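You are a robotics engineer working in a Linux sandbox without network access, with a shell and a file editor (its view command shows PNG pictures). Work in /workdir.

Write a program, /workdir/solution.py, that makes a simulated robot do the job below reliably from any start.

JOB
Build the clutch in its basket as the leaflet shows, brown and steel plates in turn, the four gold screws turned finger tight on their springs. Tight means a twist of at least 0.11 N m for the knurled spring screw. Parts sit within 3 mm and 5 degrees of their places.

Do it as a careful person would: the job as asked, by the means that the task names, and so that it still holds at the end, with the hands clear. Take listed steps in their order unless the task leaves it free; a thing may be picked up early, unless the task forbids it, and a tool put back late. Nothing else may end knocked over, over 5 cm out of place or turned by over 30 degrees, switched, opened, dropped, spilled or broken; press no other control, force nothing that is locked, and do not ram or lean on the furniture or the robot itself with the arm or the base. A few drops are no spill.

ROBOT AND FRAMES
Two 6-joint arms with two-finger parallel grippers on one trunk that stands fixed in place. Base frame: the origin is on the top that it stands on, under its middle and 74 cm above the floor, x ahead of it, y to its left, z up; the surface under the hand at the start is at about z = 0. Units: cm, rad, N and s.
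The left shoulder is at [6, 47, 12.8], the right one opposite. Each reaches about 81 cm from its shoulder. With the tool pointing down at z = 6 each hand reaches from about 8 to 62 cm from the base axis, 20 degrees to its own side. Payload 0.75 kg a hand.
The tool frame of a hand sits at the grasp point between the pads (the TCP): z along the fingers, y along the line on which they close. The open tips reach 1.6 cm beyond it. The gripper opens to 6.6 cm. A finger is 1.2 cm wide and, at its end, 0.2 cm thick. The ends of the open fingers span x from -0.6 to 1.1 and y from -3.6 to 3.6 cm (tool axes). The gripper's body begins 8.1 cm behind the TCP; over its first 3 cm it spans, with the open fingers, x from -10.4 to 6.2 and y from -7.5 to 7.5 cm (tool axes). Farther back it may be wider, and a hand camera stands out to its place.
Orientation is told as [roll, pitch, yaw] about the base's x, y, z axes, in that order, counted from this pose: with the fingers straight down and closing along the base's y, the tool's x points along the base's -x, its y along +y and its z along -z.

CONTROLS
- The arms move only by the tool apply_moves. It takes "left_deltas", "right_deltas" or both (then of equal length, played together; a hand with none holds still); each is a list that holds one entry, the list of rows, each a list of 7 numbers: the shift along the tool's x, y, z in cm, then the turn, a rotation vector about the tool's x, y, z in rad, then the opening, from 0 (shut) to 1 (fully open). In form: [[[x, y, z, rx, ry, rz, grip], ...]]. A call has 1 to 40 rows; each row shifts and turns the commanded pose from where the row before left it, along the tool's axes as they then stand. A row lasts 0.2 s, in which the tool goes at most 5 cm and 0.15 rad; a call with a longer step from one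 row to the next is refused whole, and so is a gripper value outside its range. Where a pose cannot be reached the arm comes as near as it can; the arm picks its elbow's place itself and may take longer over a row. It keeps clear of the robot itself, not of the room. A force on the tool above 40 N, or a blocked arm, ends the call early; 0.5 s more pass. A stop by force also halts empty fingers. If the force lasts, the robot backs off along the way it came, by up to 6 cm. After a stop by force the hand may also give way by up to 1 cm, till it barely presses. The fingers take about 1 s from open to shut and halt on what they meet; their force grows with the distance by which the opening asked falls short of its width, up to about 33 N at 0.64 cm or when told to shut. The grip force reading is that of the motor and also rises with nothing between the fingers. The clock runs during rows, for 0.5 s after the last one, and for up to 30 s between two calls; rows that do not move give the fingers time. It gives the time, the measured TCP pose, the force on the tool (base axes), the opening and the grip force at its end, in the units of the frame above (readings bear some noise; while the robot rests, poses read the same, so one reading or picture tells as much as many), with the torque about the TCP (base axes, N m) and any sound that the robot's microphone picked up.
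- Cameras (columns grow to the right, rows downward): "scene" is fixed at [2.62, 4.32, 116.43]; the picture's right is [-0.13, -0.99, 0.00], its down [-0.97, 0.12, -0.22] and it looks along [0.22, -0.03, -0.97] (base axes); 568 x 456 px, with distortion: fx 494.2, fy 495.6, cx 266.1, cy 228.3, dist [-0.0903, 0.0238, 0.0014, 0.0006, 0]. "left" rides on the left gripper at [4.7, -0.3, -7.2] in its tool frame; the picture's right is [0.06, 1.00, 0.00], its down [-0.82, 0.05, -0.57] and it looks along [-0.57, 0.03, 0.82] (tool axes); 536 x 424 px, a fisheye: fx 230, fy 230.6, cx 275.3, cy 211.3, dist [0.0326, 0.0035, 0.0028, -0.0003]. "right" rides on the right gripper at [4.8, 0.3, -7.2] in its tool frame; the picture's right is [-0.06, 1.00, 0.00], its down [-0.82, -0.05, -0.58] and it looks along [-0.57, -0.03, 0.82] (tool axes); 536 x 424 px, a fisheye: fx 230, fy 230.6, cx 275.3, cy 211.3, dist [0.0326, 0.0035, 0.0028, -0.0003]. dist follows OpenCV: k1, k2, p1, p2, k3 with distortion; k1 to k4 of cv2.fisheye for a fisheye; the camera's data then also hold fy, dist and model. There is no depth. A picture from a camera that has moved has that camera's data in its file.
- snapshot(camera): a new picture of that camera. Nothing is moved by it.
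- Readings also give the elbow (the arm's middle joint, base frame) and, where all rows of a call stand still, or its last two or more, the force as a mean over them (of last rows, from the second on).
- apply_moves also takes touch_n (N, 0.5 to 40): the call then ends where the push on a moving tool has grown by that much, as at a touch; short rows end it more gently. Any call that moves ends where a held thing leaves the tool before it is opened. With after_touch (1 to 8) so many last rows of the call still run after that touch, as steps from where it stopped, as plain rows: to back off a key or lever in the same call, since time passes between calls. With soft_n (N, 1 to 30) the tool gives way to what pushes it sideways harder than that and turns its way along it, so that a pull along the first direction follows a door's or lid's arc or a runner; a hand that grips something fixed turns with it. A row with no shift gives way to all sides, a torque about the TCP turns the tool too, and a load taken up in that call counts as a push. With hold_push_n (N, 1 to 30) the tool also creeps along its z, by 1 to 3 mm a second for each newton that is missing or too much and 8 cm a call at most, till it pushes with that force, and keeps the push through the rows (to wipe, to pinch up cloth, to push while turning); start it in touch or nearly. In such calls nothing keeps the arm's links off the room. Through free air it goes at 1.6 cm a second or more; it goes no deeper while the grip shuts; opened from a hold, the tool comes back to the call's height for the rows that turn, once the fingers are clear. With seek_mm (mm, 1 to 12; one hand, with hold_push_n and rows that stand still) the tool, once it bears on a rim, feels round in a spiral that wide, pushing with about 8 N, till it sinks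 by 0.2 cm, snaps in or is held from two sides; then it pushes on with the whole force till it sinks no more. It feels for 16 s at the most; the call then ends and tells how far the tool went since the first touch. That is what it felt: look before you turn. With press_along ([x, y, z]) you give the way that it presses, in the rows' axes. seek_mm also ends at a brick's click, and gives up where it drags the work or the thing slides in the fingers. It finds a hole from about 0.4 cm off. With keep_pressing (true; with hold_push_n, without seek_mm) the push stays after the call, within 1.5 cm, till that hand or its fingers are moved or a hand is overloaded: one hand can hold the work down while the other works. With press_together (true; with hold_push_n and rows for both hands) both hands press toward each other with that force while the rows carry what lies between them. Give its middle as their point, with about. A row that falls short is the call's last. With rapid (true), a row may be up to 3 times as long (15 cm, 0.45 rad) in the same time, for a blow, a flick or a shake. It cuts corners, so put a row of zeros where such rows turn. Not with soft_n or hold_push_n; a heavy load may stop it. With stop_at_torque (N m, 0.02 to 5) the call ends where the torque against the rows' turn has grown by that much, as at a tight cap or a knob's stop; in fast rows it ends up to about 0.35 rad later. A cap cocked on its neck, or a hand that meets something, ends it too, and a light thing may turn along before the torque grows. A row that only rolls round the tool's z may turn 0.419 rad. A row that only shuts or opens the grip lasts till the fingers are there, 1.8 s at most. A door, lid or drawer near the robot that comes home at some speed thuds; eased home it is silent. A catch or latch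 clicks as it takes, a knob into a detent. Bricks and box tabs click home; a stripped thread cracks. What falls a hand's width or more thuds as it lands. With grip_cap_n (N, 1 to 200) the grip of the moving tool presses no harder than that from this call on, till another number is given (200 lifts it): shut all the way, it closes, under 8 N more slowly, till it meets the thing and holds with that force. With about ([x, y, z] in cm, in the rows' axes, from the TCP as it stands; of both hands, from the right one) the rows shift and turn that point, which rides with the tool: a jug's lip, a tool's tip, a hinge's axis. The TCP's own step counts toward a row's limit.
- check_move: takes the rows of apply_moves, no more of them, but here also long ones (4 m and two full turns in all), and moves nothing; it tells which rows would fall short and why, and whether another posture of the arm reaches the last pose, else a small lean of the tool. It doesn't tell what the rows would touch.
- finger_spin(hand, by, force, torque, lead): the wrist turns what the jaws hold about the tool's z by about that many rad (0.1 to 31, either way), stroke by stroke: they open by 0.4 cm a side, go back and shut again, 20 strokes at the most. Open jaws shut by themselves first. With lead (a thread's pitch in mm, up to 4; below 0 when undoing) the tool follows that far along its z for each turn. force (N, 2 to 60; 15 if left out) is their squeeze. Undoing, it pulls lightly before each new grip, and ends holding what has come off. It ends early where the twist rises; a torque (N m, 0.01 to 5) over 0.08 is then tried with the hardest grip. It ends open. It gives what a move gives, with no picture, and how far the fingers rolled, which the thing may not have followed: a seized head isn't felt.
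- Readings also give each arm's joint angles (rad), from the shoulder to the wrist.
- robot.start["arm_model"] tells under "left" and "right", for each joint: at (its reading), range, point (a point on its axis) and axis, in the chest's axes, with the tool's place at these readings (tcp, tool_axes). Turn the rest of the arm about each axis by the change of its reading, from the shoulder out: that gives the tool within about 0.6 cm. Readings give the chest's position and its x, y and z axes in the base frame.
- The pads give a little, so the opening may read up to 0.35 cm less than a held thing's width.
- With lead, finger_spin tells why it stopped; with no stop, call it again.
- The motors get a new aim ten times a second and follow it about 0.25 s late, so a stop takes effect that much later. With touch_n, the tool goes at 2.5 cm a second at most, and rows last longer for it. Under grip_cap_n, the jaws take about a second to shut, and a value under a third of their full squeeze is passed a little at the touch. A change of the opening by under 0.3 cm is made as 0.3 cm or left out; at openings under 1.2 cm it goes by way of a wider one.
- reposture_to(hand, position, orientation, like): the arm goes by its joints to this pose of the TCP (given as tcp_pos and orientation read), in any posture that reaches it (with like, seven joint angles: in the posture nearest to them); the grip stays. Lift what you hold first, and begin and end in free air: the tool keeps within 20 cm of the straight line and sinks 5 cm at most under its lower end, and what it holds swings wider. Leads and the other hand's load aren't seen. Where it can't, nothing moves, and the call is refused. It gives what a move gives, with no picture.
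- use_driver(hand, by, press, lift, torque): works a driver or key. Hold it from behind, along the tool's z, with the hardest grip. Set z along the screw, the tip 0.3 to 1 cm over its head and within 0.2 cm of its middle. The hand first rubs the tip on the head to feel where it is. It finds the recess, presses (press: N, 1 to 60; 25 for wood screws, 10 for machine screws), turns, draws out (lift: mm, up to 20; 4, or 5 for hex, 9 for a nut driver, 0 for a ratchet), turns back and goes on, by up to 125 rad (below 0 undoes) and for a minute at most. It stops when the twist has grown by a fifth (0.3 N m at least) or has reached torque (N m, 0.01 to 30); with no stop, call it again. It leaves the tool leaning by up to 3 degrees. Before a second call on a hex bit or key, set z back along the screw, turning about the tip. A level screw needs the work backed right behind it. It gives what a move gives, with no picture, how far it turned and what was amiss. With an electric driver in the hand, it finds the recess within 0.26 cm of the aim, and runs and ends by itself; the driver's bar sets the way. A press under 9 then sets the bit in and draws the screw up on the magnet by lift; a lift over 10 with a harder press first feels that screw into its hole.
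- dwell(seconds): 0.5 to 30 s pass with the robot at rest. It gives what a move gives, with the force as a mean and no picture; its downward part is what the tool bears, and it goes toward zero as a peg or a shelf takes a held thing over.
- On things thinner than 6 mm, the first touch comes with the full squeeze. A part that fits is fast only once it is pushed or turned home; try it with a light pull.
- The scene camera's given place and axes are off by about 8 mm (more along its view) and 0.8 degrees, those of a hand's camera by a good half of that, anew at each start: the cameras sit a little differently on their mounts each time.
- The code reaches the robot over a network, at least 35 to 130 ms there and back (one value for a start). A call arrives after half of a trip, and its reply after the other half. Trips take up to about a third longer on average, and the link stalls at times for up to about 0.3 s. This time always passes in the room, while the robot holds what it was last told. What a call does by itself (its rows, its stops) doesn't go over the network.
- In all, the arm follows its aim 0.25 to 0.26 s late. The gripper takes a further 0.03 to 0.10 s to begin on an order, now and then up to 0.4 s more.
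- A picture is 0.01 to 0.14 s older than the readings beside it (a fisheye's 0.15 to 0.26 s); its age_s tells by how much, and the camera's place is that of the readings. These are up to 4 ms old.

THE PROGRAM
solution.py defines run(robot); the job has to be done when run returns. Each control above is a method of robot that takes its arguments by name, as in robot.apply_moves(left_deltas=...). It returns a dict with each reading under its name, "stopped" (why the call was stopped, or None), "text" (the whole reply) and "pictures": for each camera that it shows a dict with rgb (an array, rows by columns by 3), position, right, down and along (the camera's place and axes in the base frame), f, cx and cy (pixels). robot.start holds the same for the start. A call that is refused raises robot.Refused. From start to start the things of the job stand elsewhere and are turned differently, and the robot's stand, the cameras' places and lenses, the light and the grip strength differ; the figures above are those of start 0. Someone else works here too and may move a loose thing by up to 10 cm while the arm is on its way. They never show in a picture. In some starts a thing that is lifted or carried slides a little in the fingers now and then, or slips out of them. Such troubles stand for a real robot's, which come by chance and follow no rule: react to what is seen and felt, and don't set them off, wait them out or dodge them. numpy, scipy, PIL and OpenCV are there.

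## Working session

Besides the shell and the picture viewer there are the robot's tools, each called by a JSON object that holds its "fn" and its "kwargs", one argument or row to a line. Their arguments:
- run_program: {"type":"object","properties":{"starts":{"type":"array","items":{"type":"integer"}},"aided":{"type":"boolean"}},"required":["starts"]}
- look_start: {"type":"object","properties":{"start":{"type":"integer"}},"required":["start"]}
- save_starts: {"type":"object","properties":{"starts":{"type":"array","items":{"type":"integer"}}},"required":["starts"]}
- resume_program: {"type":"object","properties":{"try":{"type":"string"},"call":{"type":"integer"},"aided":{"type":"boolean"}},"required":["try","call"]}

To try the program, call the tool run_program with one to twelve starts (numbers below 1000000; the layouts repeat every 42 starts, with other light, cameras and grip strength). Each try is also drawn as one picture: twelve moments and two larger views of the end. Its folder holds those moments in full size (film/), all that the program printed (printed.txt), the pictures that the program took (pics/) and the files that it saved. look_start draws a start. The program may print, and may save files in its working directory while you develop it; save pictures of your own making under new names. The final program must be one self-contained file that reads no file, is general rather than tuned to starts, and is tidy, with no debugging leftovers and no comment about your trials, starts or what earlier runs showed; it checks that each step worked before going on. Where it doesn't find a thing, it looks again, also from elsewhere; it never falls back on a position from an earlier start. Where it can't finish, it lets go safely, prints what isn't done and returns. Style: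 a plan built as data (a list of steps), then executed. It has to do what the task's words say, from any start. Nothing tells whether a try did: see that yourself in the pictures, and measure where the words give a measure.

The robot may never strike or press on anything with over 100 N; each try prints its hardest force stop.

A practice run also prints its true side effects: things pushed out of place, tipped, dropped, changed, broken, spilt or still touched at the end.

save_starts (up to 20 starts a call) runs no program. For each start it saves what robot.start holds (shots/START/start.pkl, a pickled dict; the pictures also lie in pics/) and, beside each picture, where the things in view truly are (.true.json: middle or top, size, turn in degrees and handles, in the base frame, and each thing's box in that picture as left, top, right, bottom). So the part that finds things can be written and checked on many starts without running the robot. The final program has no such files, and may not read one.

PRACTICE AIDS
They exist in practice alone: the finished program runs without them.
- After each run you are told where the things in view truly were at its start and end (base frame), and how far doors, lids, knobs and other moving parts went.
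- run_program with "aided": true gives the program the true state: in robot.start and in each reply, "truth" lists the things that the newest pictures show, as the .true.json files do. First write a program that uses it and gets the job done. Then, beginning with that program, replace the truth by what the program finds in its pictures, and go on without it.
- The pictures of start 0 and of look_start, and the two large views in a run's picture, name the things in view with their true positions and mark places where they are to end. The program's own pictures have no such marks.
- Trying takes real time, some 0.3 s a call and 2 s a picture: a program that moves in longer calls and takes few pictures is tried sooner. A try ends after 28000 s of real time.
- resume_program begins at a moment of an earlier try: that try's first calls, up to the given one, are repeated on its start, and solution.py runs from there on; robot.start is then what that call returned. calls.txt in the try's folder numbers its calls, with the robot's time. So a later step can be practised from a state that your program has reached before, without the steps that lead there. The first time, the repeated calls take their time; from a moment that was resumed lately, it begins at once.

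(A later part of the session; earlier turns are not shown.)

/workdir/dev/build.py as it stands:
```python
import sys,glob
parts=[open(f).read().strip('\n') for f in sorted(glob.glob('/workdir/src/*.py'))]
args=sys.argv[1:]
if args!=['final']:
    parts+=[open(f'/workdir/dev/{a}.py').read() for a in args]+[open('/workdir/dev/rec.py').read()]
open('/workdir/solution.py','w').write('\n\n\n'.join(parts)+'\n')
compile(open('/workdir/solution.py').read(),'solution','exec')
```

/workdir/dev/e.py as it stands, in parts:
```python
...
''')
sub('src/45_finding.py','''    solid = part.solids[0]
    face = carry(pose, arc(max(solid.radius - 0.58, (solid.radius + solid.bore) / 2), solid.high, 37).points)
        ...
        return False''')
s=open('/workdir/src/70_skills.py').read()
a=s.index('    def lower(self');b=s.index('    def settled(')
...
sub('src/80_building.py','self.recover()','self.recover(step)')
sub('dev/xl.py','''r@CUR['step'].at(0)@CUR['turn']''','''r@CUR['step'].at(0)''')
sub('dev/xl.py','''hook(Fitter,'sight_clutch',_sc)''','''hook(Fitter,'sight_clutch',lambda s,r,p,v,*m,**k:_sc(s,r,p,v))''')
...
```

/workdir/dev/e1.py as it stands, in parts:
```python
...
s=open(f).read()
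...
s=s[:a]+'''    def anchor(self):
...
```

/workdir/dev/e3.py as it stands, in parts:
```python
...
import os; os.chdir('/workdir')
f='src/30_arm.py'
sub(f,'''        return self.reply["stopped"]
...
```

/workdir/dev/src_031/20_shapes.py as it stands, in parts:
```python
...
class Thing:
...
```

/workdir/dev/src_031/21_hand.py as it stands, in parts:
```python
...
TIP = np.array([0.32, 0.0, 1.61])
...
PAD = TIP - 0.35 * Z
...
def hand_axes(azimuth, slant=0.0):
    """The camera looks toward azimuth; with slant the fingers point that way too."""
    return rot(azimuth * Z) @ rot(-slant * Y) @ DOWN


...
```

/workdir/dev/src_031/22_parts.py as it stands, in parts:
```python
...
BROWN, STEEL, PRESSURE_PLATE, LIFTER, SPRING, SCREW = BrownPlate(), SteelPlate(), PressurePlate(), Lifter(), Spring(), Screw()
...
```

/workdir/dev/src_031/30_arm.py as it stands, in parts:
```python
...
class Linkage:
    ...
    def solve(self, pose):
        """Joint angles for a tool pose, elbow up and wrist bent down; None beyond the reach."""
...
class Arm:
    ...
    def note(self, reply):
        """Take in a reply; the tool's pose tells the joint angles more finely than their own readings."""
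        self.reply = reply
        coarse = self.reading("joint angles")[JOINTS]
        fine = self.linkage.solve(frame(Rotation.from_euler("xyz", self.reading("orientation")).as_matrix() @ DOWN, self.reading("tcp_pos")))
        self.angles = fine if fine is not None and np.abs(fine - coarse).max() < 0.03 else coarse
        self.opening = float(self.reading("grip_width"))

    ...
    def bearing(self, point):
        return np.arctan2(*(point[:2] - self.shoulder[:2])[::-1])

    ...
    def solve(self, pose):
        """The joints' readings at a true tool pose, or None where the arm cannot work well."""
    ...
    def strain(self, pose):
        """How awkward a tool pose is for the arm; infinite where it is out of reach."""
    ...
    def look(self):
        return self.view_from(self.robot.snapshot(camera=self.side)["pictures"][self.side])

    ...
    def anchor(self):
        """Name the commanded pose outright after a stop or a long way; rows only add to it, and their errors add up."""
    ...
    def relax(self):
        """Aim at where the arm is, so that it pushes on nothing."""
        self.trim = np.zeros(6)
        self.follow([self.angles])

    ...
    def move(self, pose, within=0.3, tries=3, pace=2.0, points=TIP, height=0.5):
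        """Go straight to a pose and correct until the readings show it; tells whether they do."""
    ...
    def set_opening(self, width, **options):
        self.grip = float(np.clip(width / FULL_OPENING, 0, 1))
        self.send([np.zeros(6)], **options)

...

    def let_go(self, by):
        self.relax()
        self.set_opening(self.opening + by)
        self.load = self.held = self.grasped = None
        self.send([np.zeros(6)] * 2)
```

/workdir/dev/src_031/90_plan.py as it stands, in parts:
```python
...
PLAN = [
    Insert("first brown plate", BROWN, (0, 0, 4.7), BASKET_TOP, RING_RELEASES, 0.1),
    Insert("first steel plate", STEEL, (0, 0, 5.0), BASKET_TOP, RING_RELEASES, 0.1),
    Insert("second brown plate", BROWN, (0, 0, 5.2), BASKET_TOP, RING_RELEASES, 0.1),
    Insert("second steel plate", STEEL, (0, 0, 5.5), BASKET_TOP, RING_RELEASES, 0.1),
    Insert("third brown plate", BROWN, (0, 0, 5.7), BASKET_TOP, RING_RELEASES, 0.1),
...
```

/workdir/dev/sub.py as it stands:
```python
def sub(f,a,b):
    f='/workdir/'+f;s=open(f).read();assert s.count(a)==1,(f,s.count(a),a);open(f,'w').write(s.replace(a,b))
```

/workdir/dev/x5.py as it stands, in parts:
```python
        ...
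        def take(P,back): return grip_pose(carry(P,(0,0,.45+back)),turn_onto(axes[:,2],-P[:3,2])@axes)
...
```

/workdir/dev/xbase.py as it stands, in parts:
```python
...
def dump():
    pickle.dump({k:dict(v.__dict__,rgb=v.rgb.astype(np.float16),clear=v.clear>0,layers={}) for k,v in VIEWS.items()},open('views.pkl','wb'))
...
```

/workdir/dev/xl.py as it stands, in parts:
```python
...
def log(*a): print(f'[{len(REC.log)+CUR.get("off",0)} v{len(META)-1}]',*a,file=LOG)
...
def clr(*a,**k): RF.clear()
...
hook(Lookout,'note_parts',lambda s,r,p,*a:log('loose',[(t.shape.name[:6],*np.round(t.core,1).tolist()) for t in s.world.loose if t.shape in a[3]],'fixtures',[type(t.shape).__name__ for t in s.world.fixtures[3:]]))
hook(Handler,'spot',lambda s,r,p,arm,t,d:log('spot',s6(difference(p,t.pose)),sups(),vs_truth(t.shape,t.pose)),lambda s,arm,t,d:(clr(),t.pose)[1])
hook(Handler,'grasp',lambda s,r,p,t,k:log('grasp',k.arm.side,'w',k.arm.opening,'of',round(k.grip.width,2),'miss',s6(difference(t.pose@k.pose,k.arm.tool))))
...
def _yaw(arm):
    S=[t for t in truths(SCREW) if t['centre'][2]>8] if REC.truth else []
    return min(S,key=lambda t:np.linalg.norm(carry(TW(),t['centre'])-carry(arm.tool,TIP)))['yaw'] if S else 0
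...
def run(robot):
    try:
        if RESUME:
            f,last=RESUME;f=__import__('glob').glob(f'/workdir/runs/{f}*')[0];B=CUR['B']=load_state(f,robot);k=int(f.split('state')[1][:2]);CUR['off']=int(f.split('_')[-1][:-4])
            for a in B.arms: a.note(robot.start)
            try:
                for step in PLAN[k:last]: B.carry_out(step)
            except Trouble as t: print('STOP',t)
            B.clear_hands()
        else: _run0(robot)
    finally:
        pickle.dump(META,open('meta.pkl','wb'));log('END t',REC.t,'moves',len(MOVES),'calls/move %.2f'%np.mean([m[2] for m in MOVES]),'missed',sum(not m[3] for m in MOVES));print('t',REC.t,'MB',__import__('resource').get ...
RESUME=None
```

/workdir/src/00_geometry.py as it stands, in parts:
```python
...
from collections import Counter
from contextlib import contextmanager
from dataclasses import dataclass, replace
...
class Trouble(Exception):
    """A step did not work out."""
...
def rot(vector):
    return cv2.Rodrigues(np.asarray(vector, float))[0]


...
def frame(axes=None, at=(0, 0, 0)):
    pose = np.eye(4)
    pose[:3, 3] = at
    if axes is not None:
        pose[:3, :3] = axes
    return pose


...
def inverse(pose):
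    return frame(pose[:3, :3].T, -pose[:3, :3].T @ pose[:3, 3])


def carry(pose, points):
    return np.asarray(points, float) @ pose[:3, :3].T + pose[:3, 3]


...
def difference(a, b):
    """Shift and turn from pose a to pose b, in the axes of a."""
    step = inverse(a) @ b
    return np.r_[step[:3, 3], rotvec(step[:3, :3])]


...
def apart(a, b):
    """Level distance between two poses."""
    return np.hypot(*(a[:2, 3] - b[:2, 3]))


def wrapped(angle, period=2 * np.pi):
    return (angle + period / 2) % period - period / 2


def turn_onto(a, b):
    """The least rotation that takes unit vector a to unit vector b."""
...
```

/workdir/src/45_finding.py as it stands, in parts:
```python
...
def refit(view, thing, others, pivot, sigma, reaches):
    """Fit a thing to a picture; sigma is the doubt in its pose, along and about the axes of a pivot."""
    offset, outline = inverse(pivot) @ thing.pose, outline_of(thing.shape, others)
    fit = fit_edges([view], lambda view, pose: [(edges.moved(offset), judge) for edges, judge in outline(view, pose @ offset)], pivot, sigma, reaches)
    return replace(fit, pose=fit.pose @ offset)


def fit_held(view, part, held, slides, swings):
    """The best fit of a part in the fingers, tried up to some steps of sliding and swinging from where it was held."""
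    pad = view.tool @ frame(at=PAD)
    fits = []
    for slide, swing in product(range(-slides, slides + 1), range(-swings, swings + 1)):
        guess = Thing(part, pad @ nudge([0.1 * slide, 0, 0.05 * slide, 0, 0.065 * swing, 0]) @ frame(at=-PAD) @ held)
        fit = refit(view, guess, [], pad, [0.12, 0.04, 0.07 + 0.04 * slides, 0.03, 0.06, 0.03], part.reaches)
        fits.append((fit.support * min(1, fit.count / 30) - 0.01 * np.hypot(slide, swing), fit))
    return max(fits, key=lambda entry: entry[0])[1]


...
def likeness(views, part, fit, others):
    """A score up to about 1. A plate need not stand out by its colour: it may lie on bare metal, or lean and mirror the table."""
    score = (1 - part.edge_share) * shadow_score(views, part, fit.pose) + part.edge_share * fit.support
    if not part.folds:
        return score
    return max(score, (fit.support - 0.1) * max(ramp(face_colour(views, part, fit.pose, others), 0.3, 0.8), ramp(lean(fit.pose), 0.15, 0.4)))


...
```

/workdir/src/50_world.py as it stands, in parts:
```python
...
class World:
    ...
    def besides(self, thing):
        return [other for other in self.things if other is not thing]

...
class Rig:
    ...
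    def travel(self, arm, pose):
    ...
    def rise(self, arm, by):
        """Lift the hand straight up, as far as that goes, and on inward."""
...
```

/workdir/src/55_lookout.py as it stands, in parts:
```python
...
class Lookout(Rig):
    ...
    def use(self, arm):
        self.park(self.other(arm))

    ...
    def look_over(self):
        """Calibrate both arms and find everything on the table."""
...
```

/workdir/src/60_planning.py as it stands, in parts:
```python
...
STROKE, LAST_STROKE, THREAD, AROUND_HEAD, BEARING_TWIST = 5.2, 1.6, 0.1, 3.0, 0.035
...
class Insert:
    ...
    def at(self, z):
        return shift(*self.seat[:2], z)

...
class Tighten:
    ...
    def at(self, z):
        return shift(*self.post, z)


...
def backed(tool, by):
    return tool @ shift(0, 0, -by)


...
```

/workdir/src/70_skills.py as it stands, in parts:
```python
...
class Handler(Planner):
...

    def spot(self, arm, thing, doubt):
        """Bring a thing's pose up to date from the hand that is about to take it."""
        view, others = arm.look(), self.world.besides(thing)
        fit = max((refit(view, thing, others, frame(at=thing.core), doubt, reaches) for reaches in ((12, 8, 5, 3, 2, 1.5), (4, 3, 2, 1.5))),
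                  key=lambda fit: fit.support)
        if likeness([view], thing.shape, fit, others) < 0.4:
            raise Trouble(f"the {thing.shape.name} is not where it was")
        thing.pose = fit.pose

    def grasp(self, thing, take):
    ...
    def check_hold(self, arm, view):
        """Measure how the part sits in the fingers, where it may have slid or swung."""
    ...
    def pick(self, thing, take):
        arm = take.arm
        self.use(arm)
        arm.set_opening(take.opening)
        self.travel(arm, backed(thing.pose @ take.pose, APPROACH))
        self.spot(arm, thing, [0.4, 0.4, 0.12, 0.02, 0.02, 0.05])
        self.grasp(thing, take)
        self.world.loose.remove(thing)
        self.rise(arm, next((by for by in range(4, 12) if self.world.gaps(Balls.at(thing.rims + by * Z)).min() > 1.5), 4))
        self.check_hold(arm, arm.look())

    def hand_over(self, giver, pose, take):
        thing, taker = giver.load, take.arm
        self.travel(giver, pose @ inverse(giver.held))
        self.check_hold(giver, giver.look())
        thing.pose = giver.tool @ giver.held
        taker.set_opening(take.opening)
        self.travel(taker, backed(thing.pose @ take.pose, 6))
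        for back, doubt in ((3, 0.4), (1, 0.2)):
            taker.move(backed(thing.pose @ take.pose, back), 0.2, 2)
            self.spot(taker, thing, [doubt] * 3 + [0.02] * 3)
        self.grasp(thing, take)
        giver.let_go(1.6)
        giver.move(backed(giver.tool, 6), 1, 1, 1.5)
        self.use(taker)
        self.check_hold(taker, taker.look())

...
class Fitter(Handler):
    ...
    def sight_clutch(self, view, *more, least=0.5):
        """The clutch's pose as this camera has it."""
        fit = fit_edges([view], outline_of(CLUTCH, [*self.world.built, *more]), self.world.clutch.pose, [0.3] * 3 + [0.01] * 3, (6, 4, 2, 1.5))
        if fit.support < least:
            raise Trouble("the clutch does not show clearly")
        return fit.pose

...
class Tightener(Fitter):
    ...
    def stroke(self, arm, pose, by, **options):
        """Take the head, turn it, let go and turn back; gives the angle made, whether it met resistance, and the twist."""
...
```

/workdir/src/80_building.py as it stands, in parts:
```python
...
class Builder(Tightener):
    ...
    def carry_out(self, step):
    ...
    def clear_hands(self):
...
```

```bash
cd /workdir/dev; cat > /tmp/p.py <<'E'
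from sub import sub
S='src/70_skills.py'
sub(S,'''    def spot(self, arm, thing, doubt):
        """Bring a thing's pose up to date from the hand that is about to take it."""
        view, others = arm.look(), self.world.besides(thing)
        fit = max((refit(view, thing, others, frame(at=thing.core), doubt, reaches) for reaches in ((12, 8, 5, 3, 2, 1.5), (4, 3, 2, 1.5))),
                  key=lambda fit: fit.support)
        if likeness([view], thing.shape, fit, others) < 0.4:
            raise Trouble(f"the {thing.shape.name} is not where it was")
        thing.pose = fit.pose
''','''    def spot(self, arm, thing, pivot, doubt, swings=(0,)):
        """Bring a thing's pose up to date from the hand that is about to take it; it may have swung about the pivot's y."""
        view, part, others = arm.look(), thing.shape, self.world.besides(thing)
        results = []
        for swing, reaches in product(swings, ((12, 8, 5, 3, 2, 1.5), (4, 3, 2, 1.5))):
            fit = refit(view, Thing(part, swung(pivot, swing) @ thing.pose), others, pivot, doubt, reaches)
            results.append((likeness([view], part, fit, others) - 0.08 * abs(swing), fit.pose))
        score, pose = max(results, key=lambda result: result[0])
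        if score < 0.4:
            raise Trouble(f"the {part.name} is not where it was")
        thing.pose = pose
''')
sub(S,'self.spot(arm, thing, [0.4,','self.spot(arm, thing, frame(at=thing.core), [0.4,')
sub(S,'''    def hand_over(self, giver, pose, take):
        thing, taker = giver.load, take.arm
        self.travel(giver, pose @ inverse(giver.held))
        self.check_hold(giver, giver.look())
        thing.pose = giver.tool @ giver.held
        taker.set_opening(take.opening)
        self.travel(taker, backed(thing.pose @ take.pose, 6))
        for back, doubt in ((3, 0.4), (1, 0.2)):
            taker.move(backed(thing.pose @ take.pose, back), 0.2, 2)
            self.spot(taker, thing, [doubt] * 3 + [0.02] * 3)
        self.grasp(thing, take)
        giver.let_go(1.6)
''','''    def take_from(self, giver, take):
        """Close in on the giver's load and grasp it, unless it has swung so far that the hands must meet anew."""
        thing, taker, pad = giver.load, take.arm, giver.tool @ frame(at=PAD)
        for back, doubt, swings in ((3, 0.3, 0.13 * np.arange(-6, 7)), (1, 0.2, (0,))):
            taker.move(backed(thing.pose @ take.pose, back), 0.2, 2)
            self.spot(taker, thing, pad, [doubt] * 3 + [0.02, 0.05, 0.02], swings)
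            swing = difference(giver.tool, thing.pose @ inverse(giver.held))[4]
            if abs(swing) > 0.25:
                giver.held = giver.grasped = swung(frame(at=PAD), swing) @ giver.held
                raise Trouble(f"the {thing.shape.name} has swung in the fingers")
        self.grasp(thing, take)

    def hand_over(self, giver, pose, take):
        thing, taker = giver.load, take.arm
        self.travel(giver, pose @ inverse(giver.held))
        self.check_hold(giver, giver.look())
        thing.pose = giver.tool @ giver.held
        taker.set_opening(take.opening)
        self.travel(taker, backed(thing.pose @ take.pose, 6))
        try:
            self.take_from(giver, take)
        except Trouble:
            taker.move(backed(taker.tool, 6), 1, 1, 1.5)
            raise
        giver.let_go(1.6)
''')
sub('src/45_finding.py','''def fit_held(''','''def swung(pivot, by):
    """The motion that turns things about a pivot's y."""
    return pivot @ frame(rot(by * Y)) @ inverse(pivot)


def fit_held(''')
sub('dev/xl.py',"lambda s,r,p,arm,t,d:log('spot'","lambda s,r,p,arm,t,*d:log('spot'")
sub('dev/xl.py',"lambda s,arm,t,d:(clr(),t.pose)[1]","lambda s,arm,t,*d:(clr(),t.pose)[1]")
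E
PYTHONPATH=. python /tmp/p.py; sed -n 30,123p ../src/00_geometry.py; cat t11.py
```

```text
# ---------------------------------------------------------------- poses (4 x 4 matrices)

def rot(vector):
    return cv2.Rodrigues(np.asarray(vector, float))[0]


def rotvec(matrix):
    skew = np.array([matrix[2, 1] - matrix[1, 2], matrix[0, 2] - matrix[2, 0], matrix[1, 0] - matrix[0, 1]]) / 2
    sine, cosine = np.sqrt(skew @ skew), (np.trace(matrix) - 1) / 2
    if cosine < -0.9:
        return Rotation.from_matrix(matrix).as_rotvec()
    return skew * (np.arctan2(sine, cosine) / sine if sine > 1e-12 else 1.0)


def cross(a, b):
    return np.array([a[1] * b[2] - a[2] * b[1], a[2] * b[0] - a[0] * b[2], a[0] * b[1] - a[1] * b[0]])


def frame(axes=None, at=(0, 0, 0)):
    pose = np.eye(4)
    pose[:3, 3] = at
    if axes is not None:
        pose[:3, :3] = axes
    return pose


def shift(x, y, z):
    return frame(at=(x, y, z))


def yawed(angle):
    return frame(rot(angle * Z))


def inverse(pose):
    return frame(pose[:3, :3].T, -pose[:3, :3].T @ pose[:3, 3])


def carry(pose, points):
    return np.asarray(points, float) @ pose[:3, :3].T + pose[:3, 3]


def nudge(six):
    return frame(rot(six[3:]), six[:3])


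def difference(a, b):
    """Shift and turn from pose a to pose b, in the axes of a."""
    step = inverse(a) @ b
    return np.r_[step[:3, 3], rotvec(step[:3, :3])]


def blend(a, b, share):
    return a @ nudge(difference(a, b) * share)


def unit(vectors):
    return vectors / (np.linalg.norm(vectors, axis=-1, keepdims=True) + 1e-12)


def lattice(xs, ys, zs):
    return np.stack(np.meshgrid(xs, ys, zs, indexing="ij"), -1).astype(float)


def squared_up(matrix):
    u, _, v = np.linalg.svd(matrix)
    return u @ v


def heading(pose):
    return np.arctan2(pose[1, 0], pose[0, 0])


def lean(pose):
    """Angle between the pose's z and the vertical."""
    return np.arccos(np.clip(pose[2, 2], -1, 1))


def apart(a, b):
    """Level distance between two poses."""
    return np.hypot(*(a[:2, 3] - b[:2, 3]))


def wrapped(angle, period=2 * np.pi):
    return (angle + period / 2) % period - period / 2


def turn_onto(a, b):
    """The least rotation that takes unit vector a to unit vector b."""
    axis = np.cross(a, b)
    if np.linalg.norm(axis) < 1e-9:
        axis = np.cross(a, X if abs(a[0]) < 0.9 else Y)
    return rot(unit(axis) * np.arccos(np.clip(a @ b, -1, 1)))

import sys,re,glob
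for d in sorted(glob.glob('/workdir/runs/'+sys.argv[1]+'*')):
    print(d.split('/')[-1]);line=None
    for l in open(d+'/log.txt'):
        if '=====' in l or 'END' in l:
            if line: print(line,' | total',tot,'gf',gf)
            line=None
            if 'tightening' in l: line='  ';tot=n=gf=0
        elif line is not None:
            m=re.search(r'stroke made (\d+) res (\d) tw (\S+) turned (\S+) gf (\S+)',l)
            if m:
                t=int(m[4]);tot+=t;gf=m[5]
                if int(m[1])>280 and t>280 and m[2]=='0': line+='.'
                else: line+=f' T{m[1]}/{t}' if m[2]=='1' else f' {t}:{round(float(m[3])*100)}'
            elif 'TROUBLE' in l: line+=' !'+('L' if 'left the tool' in l else 'F' if 'force' in l else 'M' if 'miss' in l else '?')
```

```bash
cd /workdir/dev; cat > /tmp/p.py <<'E'
from sub import sub
sub('src/00_geometry.py','from contextlib import contextmanager','from contextlib import contextmanager, suppress')
sub('src/30_arm.py','''    def let_go(self, by):
        self.relax()
''','''    def let_go(self, by):
        with suppress(Stopped):
            self.relax()
''')
E
PYTHONPATH=. python /tmp/p.py; python t11.py 027; python t11.py 030
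```

```text
027_start10
    | total 0 gf 0
    | total 0 gf 0
    | total 0 gf 0
    | total 0 gf 0
027_start19
    | total 0 gf 0
   !?  | total 0 gf 0
    | total 0 gf 0
    | total 0 gf 0
027_start29
    | total 0 gf 0
   !L  | total 0 gf 0
    | total 0 gf 0
   !F  | total 0 gf 0
027_start30
   !L !L  | total 0 gf 0
   !F  | total 0 gf 0
   !F !L  | total 0 gf 0
   !F !F  | total 0 gf 0
027_start35
   !L  | total 0 gf 0
    | total 0 gf 0
   !L  | total 0 gf 0
   !L !M !L !L !F  | total 0 gf 0
027_start6
    | total 0 gf 0
    | total 0 gf 0
   !L  | total 0 gf 0
    | total 0 gf 0
030_start11
030_start13
  ....... !? T32/37 34:5 8:10 3:9 3:10 1:14 2:18 1:14  | total 2168 gf 25.2
  ....... !? T79/86 15:7 5:7 2:4 1:14 1:10 1:6 1:8 1:10 1:11 0:15  | total 2197 gf 24.9
  ....... !? T56/53 1:21 0:11 0:10 0:16 1:14  | total 2133 gf 25.2
  ....... !? T57/27 1:19 1:17 0:23 1:10 0:19  | total 2129 gf 24.7
030_start16
  ....... !? T40/44 5:20 1:16 0:21 1:19 0:18  | total 2130 gf 30.1
  ....... !? T40/36 1:8 0:6 1:8 0:10 0:12 0:8 1:13 0:12 0:5 0:9  | total 2133 gf 30.5
  ....... !? T34/35 1:14 0:10 1:13 0:7 0:10 0:8 1:9 0:9 0:2 0:14  | total 2122 gf 30.0
  ....... !? T29/29 1:17 1:21 0:22 1:20 0:14  | total 2126 gf 30.3
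030_start18
  ...... !? T281/286 12:15 1:18 1:17 0:18 0:13  | total 2097 gf 23.2
  ....... !? T49/48 2:4 0:-3 0:15 1:8 0:8 0:17 0:11  | total 2127 gf 23.0
  ....... !? T57/30 2:21 1:12 0:14 1:10 0:15  | total 2110 gf 22.8
  ....... !? T69/42 0:5 0:4 0:4 0:7 0:8 0:3 1:2 0:5 0:6 0:6  | total 2136 gf 23.4
030_start3
  ....... !? T40/29 17:8 1:5 1:7 0:7 1:12 0:8 0:13 1:14 0:12 0:17  | total 2135 gf 31.3
  ....... !? T32/14 19:15 1:15 0:24 1:23 0:18  | total 2124 gf 31.1
  ....... !? T18/-1 20:8 1:13 1:7 0:10 0:17 1:12 0:12 0:11 0:9 1:16  | total 2116 gf 30.9
  ....... !? T81/85 4:22 1:25 0:24 1:26 0:25  | total 2183 gf 31.3
030_start8
  ....... !? T50/55 24:14 7:17 3:19 2:21 2:23  | total 2181 gf 30.0
  ....... !? T29/7 18:22 0:18 1:20 0:19 0:18  | total 2122 gf 30.3
  ....... !L !? T9/-19 18:21 1:13 0:15 1:17 0:19  | total 2089 gf 30.7
  ....... !? T49/40 3:16 0:24 1:22 0:21 0:19  | total 2131 gf 30.0
```

```bash
cd /workdir/dev; cat rec.py; cat > xt.py <<'E'
# ---- dev: tightening probes
def probe(s,step):
    clutch=s.world.clutch.pose
    screw=min((t for t in s.world.built if t.shape is SCREW),key=lambda t:apart(t.pose,clutch@step.at(0)))
    def over_head(azimuth,tips):
        axes=turn_onto(Z,clutch[:3,2])@hand_axes(azimuth)
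        return frame(axes,carry(clutch@step.at(screw.pose[2,3]),tips*Z))@frame(at=-TIP)
    arm=min(s.arms,key=lambda arm:arm.strain(over_head(arm.bearing(screw.core),2.6)))
    middle=arm.solve(over_head(arm.bearing(screw.core),2.6));az=arm.bearing(screw.core)+arm.linkage.roll_sense*middle[5]+STROKE/2
    s.use(arm);arm.set_opening(AROUND_HEAD);s.travel(arm,over_head(az,2.6));clutch=s.sight_clutch(arm.look());arm.move(over_head(az,1.9),.15,4,.7)
    def st(by,tips=.55,**k):
        try: return s.stroke(arm,over_head(az,tips),by,**k)
        except Trouble: arm.relax();return 0,0,0
    SCREW.squeeze=9;log('CAP 9')
    for _ in range(8):
        st(STROKE);screw.pose[2,3]=max(step.tight,screw.pose[2,3]-.083)
    for cap in(9,14,19,200):
        SCREW.squeeze=cap;log('CAP',cap)
        for _ in range(3 if cap<100 else 6): st(LAST_STROKE)
    for q in(.04,.06,.08,.1,.12):
        log('STOP AT',q);st(LAST_STROKE,stop_at_torque=q)
    az2=az-STROKE/2
    for q in(.11,.2):
        arm.move(over_head(az2,.55),.13,5,.7,height=.7);y=_yaw(arm)
        try: arm.note(s.robot.finger_spin(hand=arm.side,by=2.0,force=30,torque=q,lead=1));log('SPIN',q,'turned',wrapped(y-_yaw(arm),360),arm.reply['text'][:420].replace('\n',' '))
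        except s.robot.Refused as e: log('refused',e)
        arm.anchored=False;arm.set_opening(AROUND_HEAD);arm.anchor()
    s.has_head=lambda arm:arm.opening>1.2;log('FLANGE')
    for _ in range(4): st(LAST_STROKE,-.15)
    del s.has_head;s.rise(arm,4)
def run(robot):
    B=Builder(robot,[s.part for s in PLAN if isinstance(s,Insert)])
    try:
        B.look_over()
        for k in (11,15): B.carry_out(PLAN[k]);probe(B,PLAN[k+1])
    except Trouble as t: print('STOP',t)
    finally:
        pickle.dump(META,open('meta.pkl','wb'));B.clear_hands()
E
cd ..; python dev/build.py xbase xexp xl xt
```

```text
# ---- dev recorder
import pickle as _pk, time as _time
class Recorder:
    def __init__(s,robot):
        s._r=robot; s.start=robot.start; s.Refused=robot.Refused; s.log=[]; s.truth=robot.start.get('truth'); s.t=0
    @staticmethod
    def pack(r):
        r=dict(r)
        if r.get('pictures'):
            r['pictures']={k:{**p,'rgb':cv2.imencode('.png',p['rgb'])[1]} for k,p in r['pictures'].items()}
        return r
    def __getattr__(s,name):
        def call(**kw):
            try: r=getattr(s._r,name)(**kw)
            except s.Refused as e:
                s.log.append((name,kw,str(e))); raise
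            s.log.append((name,kw,s.pack(r))); s.t=r.get('t',s.t)
            if r.get('truth'): s.truth=r['truth']
            return r
        return call
    def save(s): _pk.dump((s.pack(s.start),s.log),open('rec.pkl','wb'))
_run=run
def run(robot):
    global REC
    np.set_printoptions(precision=2,suppress=True,linewidth=170)
    REC=r=Recorder(robot)
    try: _run(r)
    finally: r.save(); print('calls',len(r.log),'pics',sum(l[0]=='snapshot' for l in r.log),'cpu',round(_time.process_time()))
```

{"fn": "run_program", "kwargs": {
  "starts": [18,13,3],
  "aided": true
}}

```text
start 18: the program ran to its end; ended at 1170 s after 619 calls; force stops 0; side effects: none; picture: runs/033_start18/film.png
truly, at the start (base frame, cm): brown friction plate middle [23.5, 9.0, 1.5], turned -90.0 degrees; steel clutch plate middle [18.6, -25.5, 0.8], turned -97.0 degrees; brown friction plate middle [23.5, 25.0, 1.5], turned -90.0 degrees; steel clutch plate middle [23.5, -45.0, 1.4], turned -90.0 degrees; brown friction plate middle [39.5, 9.0, 1.5], turned -90.0 degrees; clutch lifter middle [37.4, -27.5, 1.7], turned -12.0 degrees; pressure plate middle [44.0, 31.2, 1.3], turned -170.0 degrees; green clutch spring middle [45.2, -21.6, 1.2], turned -166.0 degrees; green clutch spring middle [32.6, -57.1, 1.2], turned -131.0 degrees; green clutch spring middle [41.3, -15.3, 1.2], turned 83.0 degrees; green clutch spring middle [56.9, -42.7, 1.2], turned -87.0 degrees; knurled spring screw middle [38.4, -9.3, 0.9], turned -23.0 degrees; knurled spring screw middle [23.8, -54.2, 1.2], turned -42.0 degrees; knurled spring screw middle [24.2, -36.0, 1.4], turned 21.0 degrees; knurled spring screw middle [15.4, -18.4, 1.0], turned -166.0 degrees; leaflet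 middle [61.0, -13.9, 13.3], turned -90.0 degrees
truly, at the end (base frame, cm): brown friction plate middle [23.5, 9.0, 1.5], turned -90.0 degrees; steel clutch plate middle [18.6, -25.5, 0.8], turned -97.0 degrees; brown friction plate middle [23.5, 25.0, 1.5], turned -90.0 degrees; steel clutch plate middle [23.5, -45.0, 1.4], turned -90.0 degrees; brown friction plate middle [39.5, 9.0, 1.5], turned -90.0 degrees; clutch lifter middle [37.4, -27.5, 1.7], turned -12.0 degrees; pressure plate middle [44.0, 31.2, 1.3], turned -170.0 degrees; green clutch spring middle [45.2, -21.6, 1.2], turned -166.0 degrees; green clutch spring middle [32.6, -57.1, 1.2], turned -131.0 degrees; green clutch spring middle [41.3, -15.3, 1.2], turned 83.0 degrees; green clutch spring middle [56.9, -42.7, 1.2], turned -87.0 degrees; knurled spring screw middle [29.9, -8.1, 9.4], turned 9.0 degrees; knurled spring screw middle [23.8, -54.2, 1.2], turned -42.0 degrees; knurled spring screw middle [24.2, -36.0, 1.4], turned 21.0 degrees; knurled spring screw middle [26.1, -11.9, 9.4], turned -161.0 degrees
screw 3: the screw has swung in the fingers
screw 3: the left arm fell short of its aim
screw 3: the left arm fell short of its aim
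calls 619 pics 71 cpu 40

start 13: the program ran to its end; ended at 1085 s after 529 calls; force stops 0; side effects: none; picture: runs/033_start13/film.png
truly, at the start (base frame, cm): brown friction plate middle [23.5, 14.0, 1.5], turned -90.0 degrees; steel clutch plate middle [30.4, -21.7, 0.9], turned -93.0 degrees; brown friction plate middle [23.5, 30.0, 1.5], turned -90.0 degrees; steel clutch plate middle [9.9, -28.4, 0.1], turned -62.0 degrees; brown friction plate middle [39.5, 14.0, 1.5], turned -90.0 degrees; clutch lifter middle [11.9, -10.5, 1.7], turned 162.0 degrees; pressure plate middle [52.7, 34.1, 1.3], turned 113.0 degrees; green clutch spring middle [30.8, -35.8, 1.2], turned -87.0 degrees; green clutch spring middle [39.1, -16.6, 1.2], turned 32.0 degrees; green clutch spring middle [39.2, -5.0, 1.2], turned 13.0 degrees; green clutch spring middle [39.7, -26.2, 1.2], turned -140.0 degrees; knurled spring screw middle [35.4, -45.6, 1.2], turned 133.0 degrees; knurled spring screw middle [42.6, -14.0, 1.2], turned -155.0 degrees; knurled spring screw middle [45.9, -47.4, 1.2], turned 9.0 degrees; knurled spring screw middle [40.3, -8.5, 1.2], turned 71.0 degrees; leaflet middle [59.9, -2.2, 13.3], turned -85.0 degrees
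truly, at the end (base frame, cm): brown friction plate middle [23.5, 14.0, 1.5], turned -90.0 degrees; steel clutch plate middle [30.4, -21.7, 0.9], turned -93.0 degrees; brown friction plate middle [23.5, 30.0, 1.5], turned -90.0 degrees; steel clutch plate middle [9.9, -28.4, 0.1], turned -62.0 degrees; brown friction plate middle [39.5, 14.0, 1.5], turned -90.0 degrees; clutch lifter middle [11.9, -10.5, 1.7], turned 162.0 degrees; pressure plate middle [52.7, 34.1, 1.3], turned 113.0 degrees; green clutch spring middle [30.8, -35.8, 1.2], turned -87.0 degrees; green clutch spring middle [39.1, -16.6, 1.2], turned 32.0 degrees; green clutch spring middle [39.2, -5.0, 1.2], turned 13.0 degrees; green clutch spring middle [39.7, -26.2, 1.2], turned -140.0 degrees; knurled spring screw middle [35.4, -45.6, 1.2], turned 133.0 degrees; knurled spring screw middle [26.1, -6.9, 9.4], turned 49.0 degrees; knurled spring screw middle [45.9, -47.4, 1.2], turned 9.0 degrees; knurled spring screw middle [29.9, -3.1, 9.4], turned 79.0 degrees
calls 529 pics 73 cpu 34

start 3: the program ran to its end; ended at 1127 s after 617 calls; force stops 0; side effects: none; picture: runs/033_start3/film.png
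truly, at the start (base frame, cm): brown friction plate middle [23.5, 29.0, 1.5], turned -90.0 degrees; steel clutch plate middle [23.8, -9.4, 1.4], turned -93.0 degrees; brown friction plate middle [23.5, 45.0, 1.5], turned -90.0 degrees; steel clutch plate middle [23.5, -25.0, 1.4], turned -90.0 degrees; brown friction plate middle [39.5, 29.0, 1.5], turned -90.0 degrees; clutch lifter middle [14.6, -9.7, 1.7], turned -78.0 degrees; pressure plate middle [54.0, 47.5, 1.3], turned 31.0 degrees; green clutch spring middle [15.4, 5.9, 1.2], turned -97.0 degrees; green clutch spring middle [17.2, -1.1, 1.2], turned -5.0 degrees; green clutch spring middle [38.5, -33.5, 1.2], turned 9.0 degrees; green clutch spring middle [13.4, -23.8, 1.2], turned -152.0 degrees; knurled spring screw middle [32.0, 2.9, 2.1], turned 163.0 degrees; knurled spring screw middle [47.2, -19.3, 1.2], turned -81.0 degrees; knurled spring screw middle [45.9, -22.3, 1.2], turned 149.0 degrees; knurled spring screw middle [27.3, -34.4, 1.2], turned 31.0 degrees; leaflet middle [61.1, 16.7, 13.3], turned -95.0 degrees
truly, at the end (base frame, cm): brown friction plate middle [23.5, 29.0, 1.5], turned -90.0 degrees; steel clutch plate middle [23.8, -9.4, 1.4], turned -93.0 degrees; brown friction plate middle [23.5, 45.0, 1.5], turned -90.0 degrees; steel clutch plate middle [23.5, -25.0, 1.4], turned -90.0 degrees; brown friction plate middle [39.5, 29.0, 1.5], turned -90.0 degrees; clutch lifter middle [14.6, -9.7, 1.7], turned -78.0 degrees; pressure plate middle [54.0, 47.5, 1.3], turned 31.0 degrees; green clutch spring middle [15.4, 5.9, 1.2], turned -97.0 degrees; green clutch spring middle [17.2, -1.1, 1.2], turned -5.0 degrees; green clutch spring middle [38.5, -33.5, 1.2], turned 9.0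 degrees; green clutch spring middle [13.4, -23.8, 1.2], turned -152.0 degrees; knurled spring screw middle [29.9, 11.9, 9.4], turned -61.0 degrees; knurled spring screw middle [26.1, 8.1, 9.4], turned 21.0 degrees; knurled spring screw middle [45.9, -22.3, 1.2], turned 149.0 degrees; knurled spring screw middle [27.3, -34.4, 1.2], turned 31.0 degrees
screw 1: the fingers missed the screw
calls 617 pics 76 cpu 63
```

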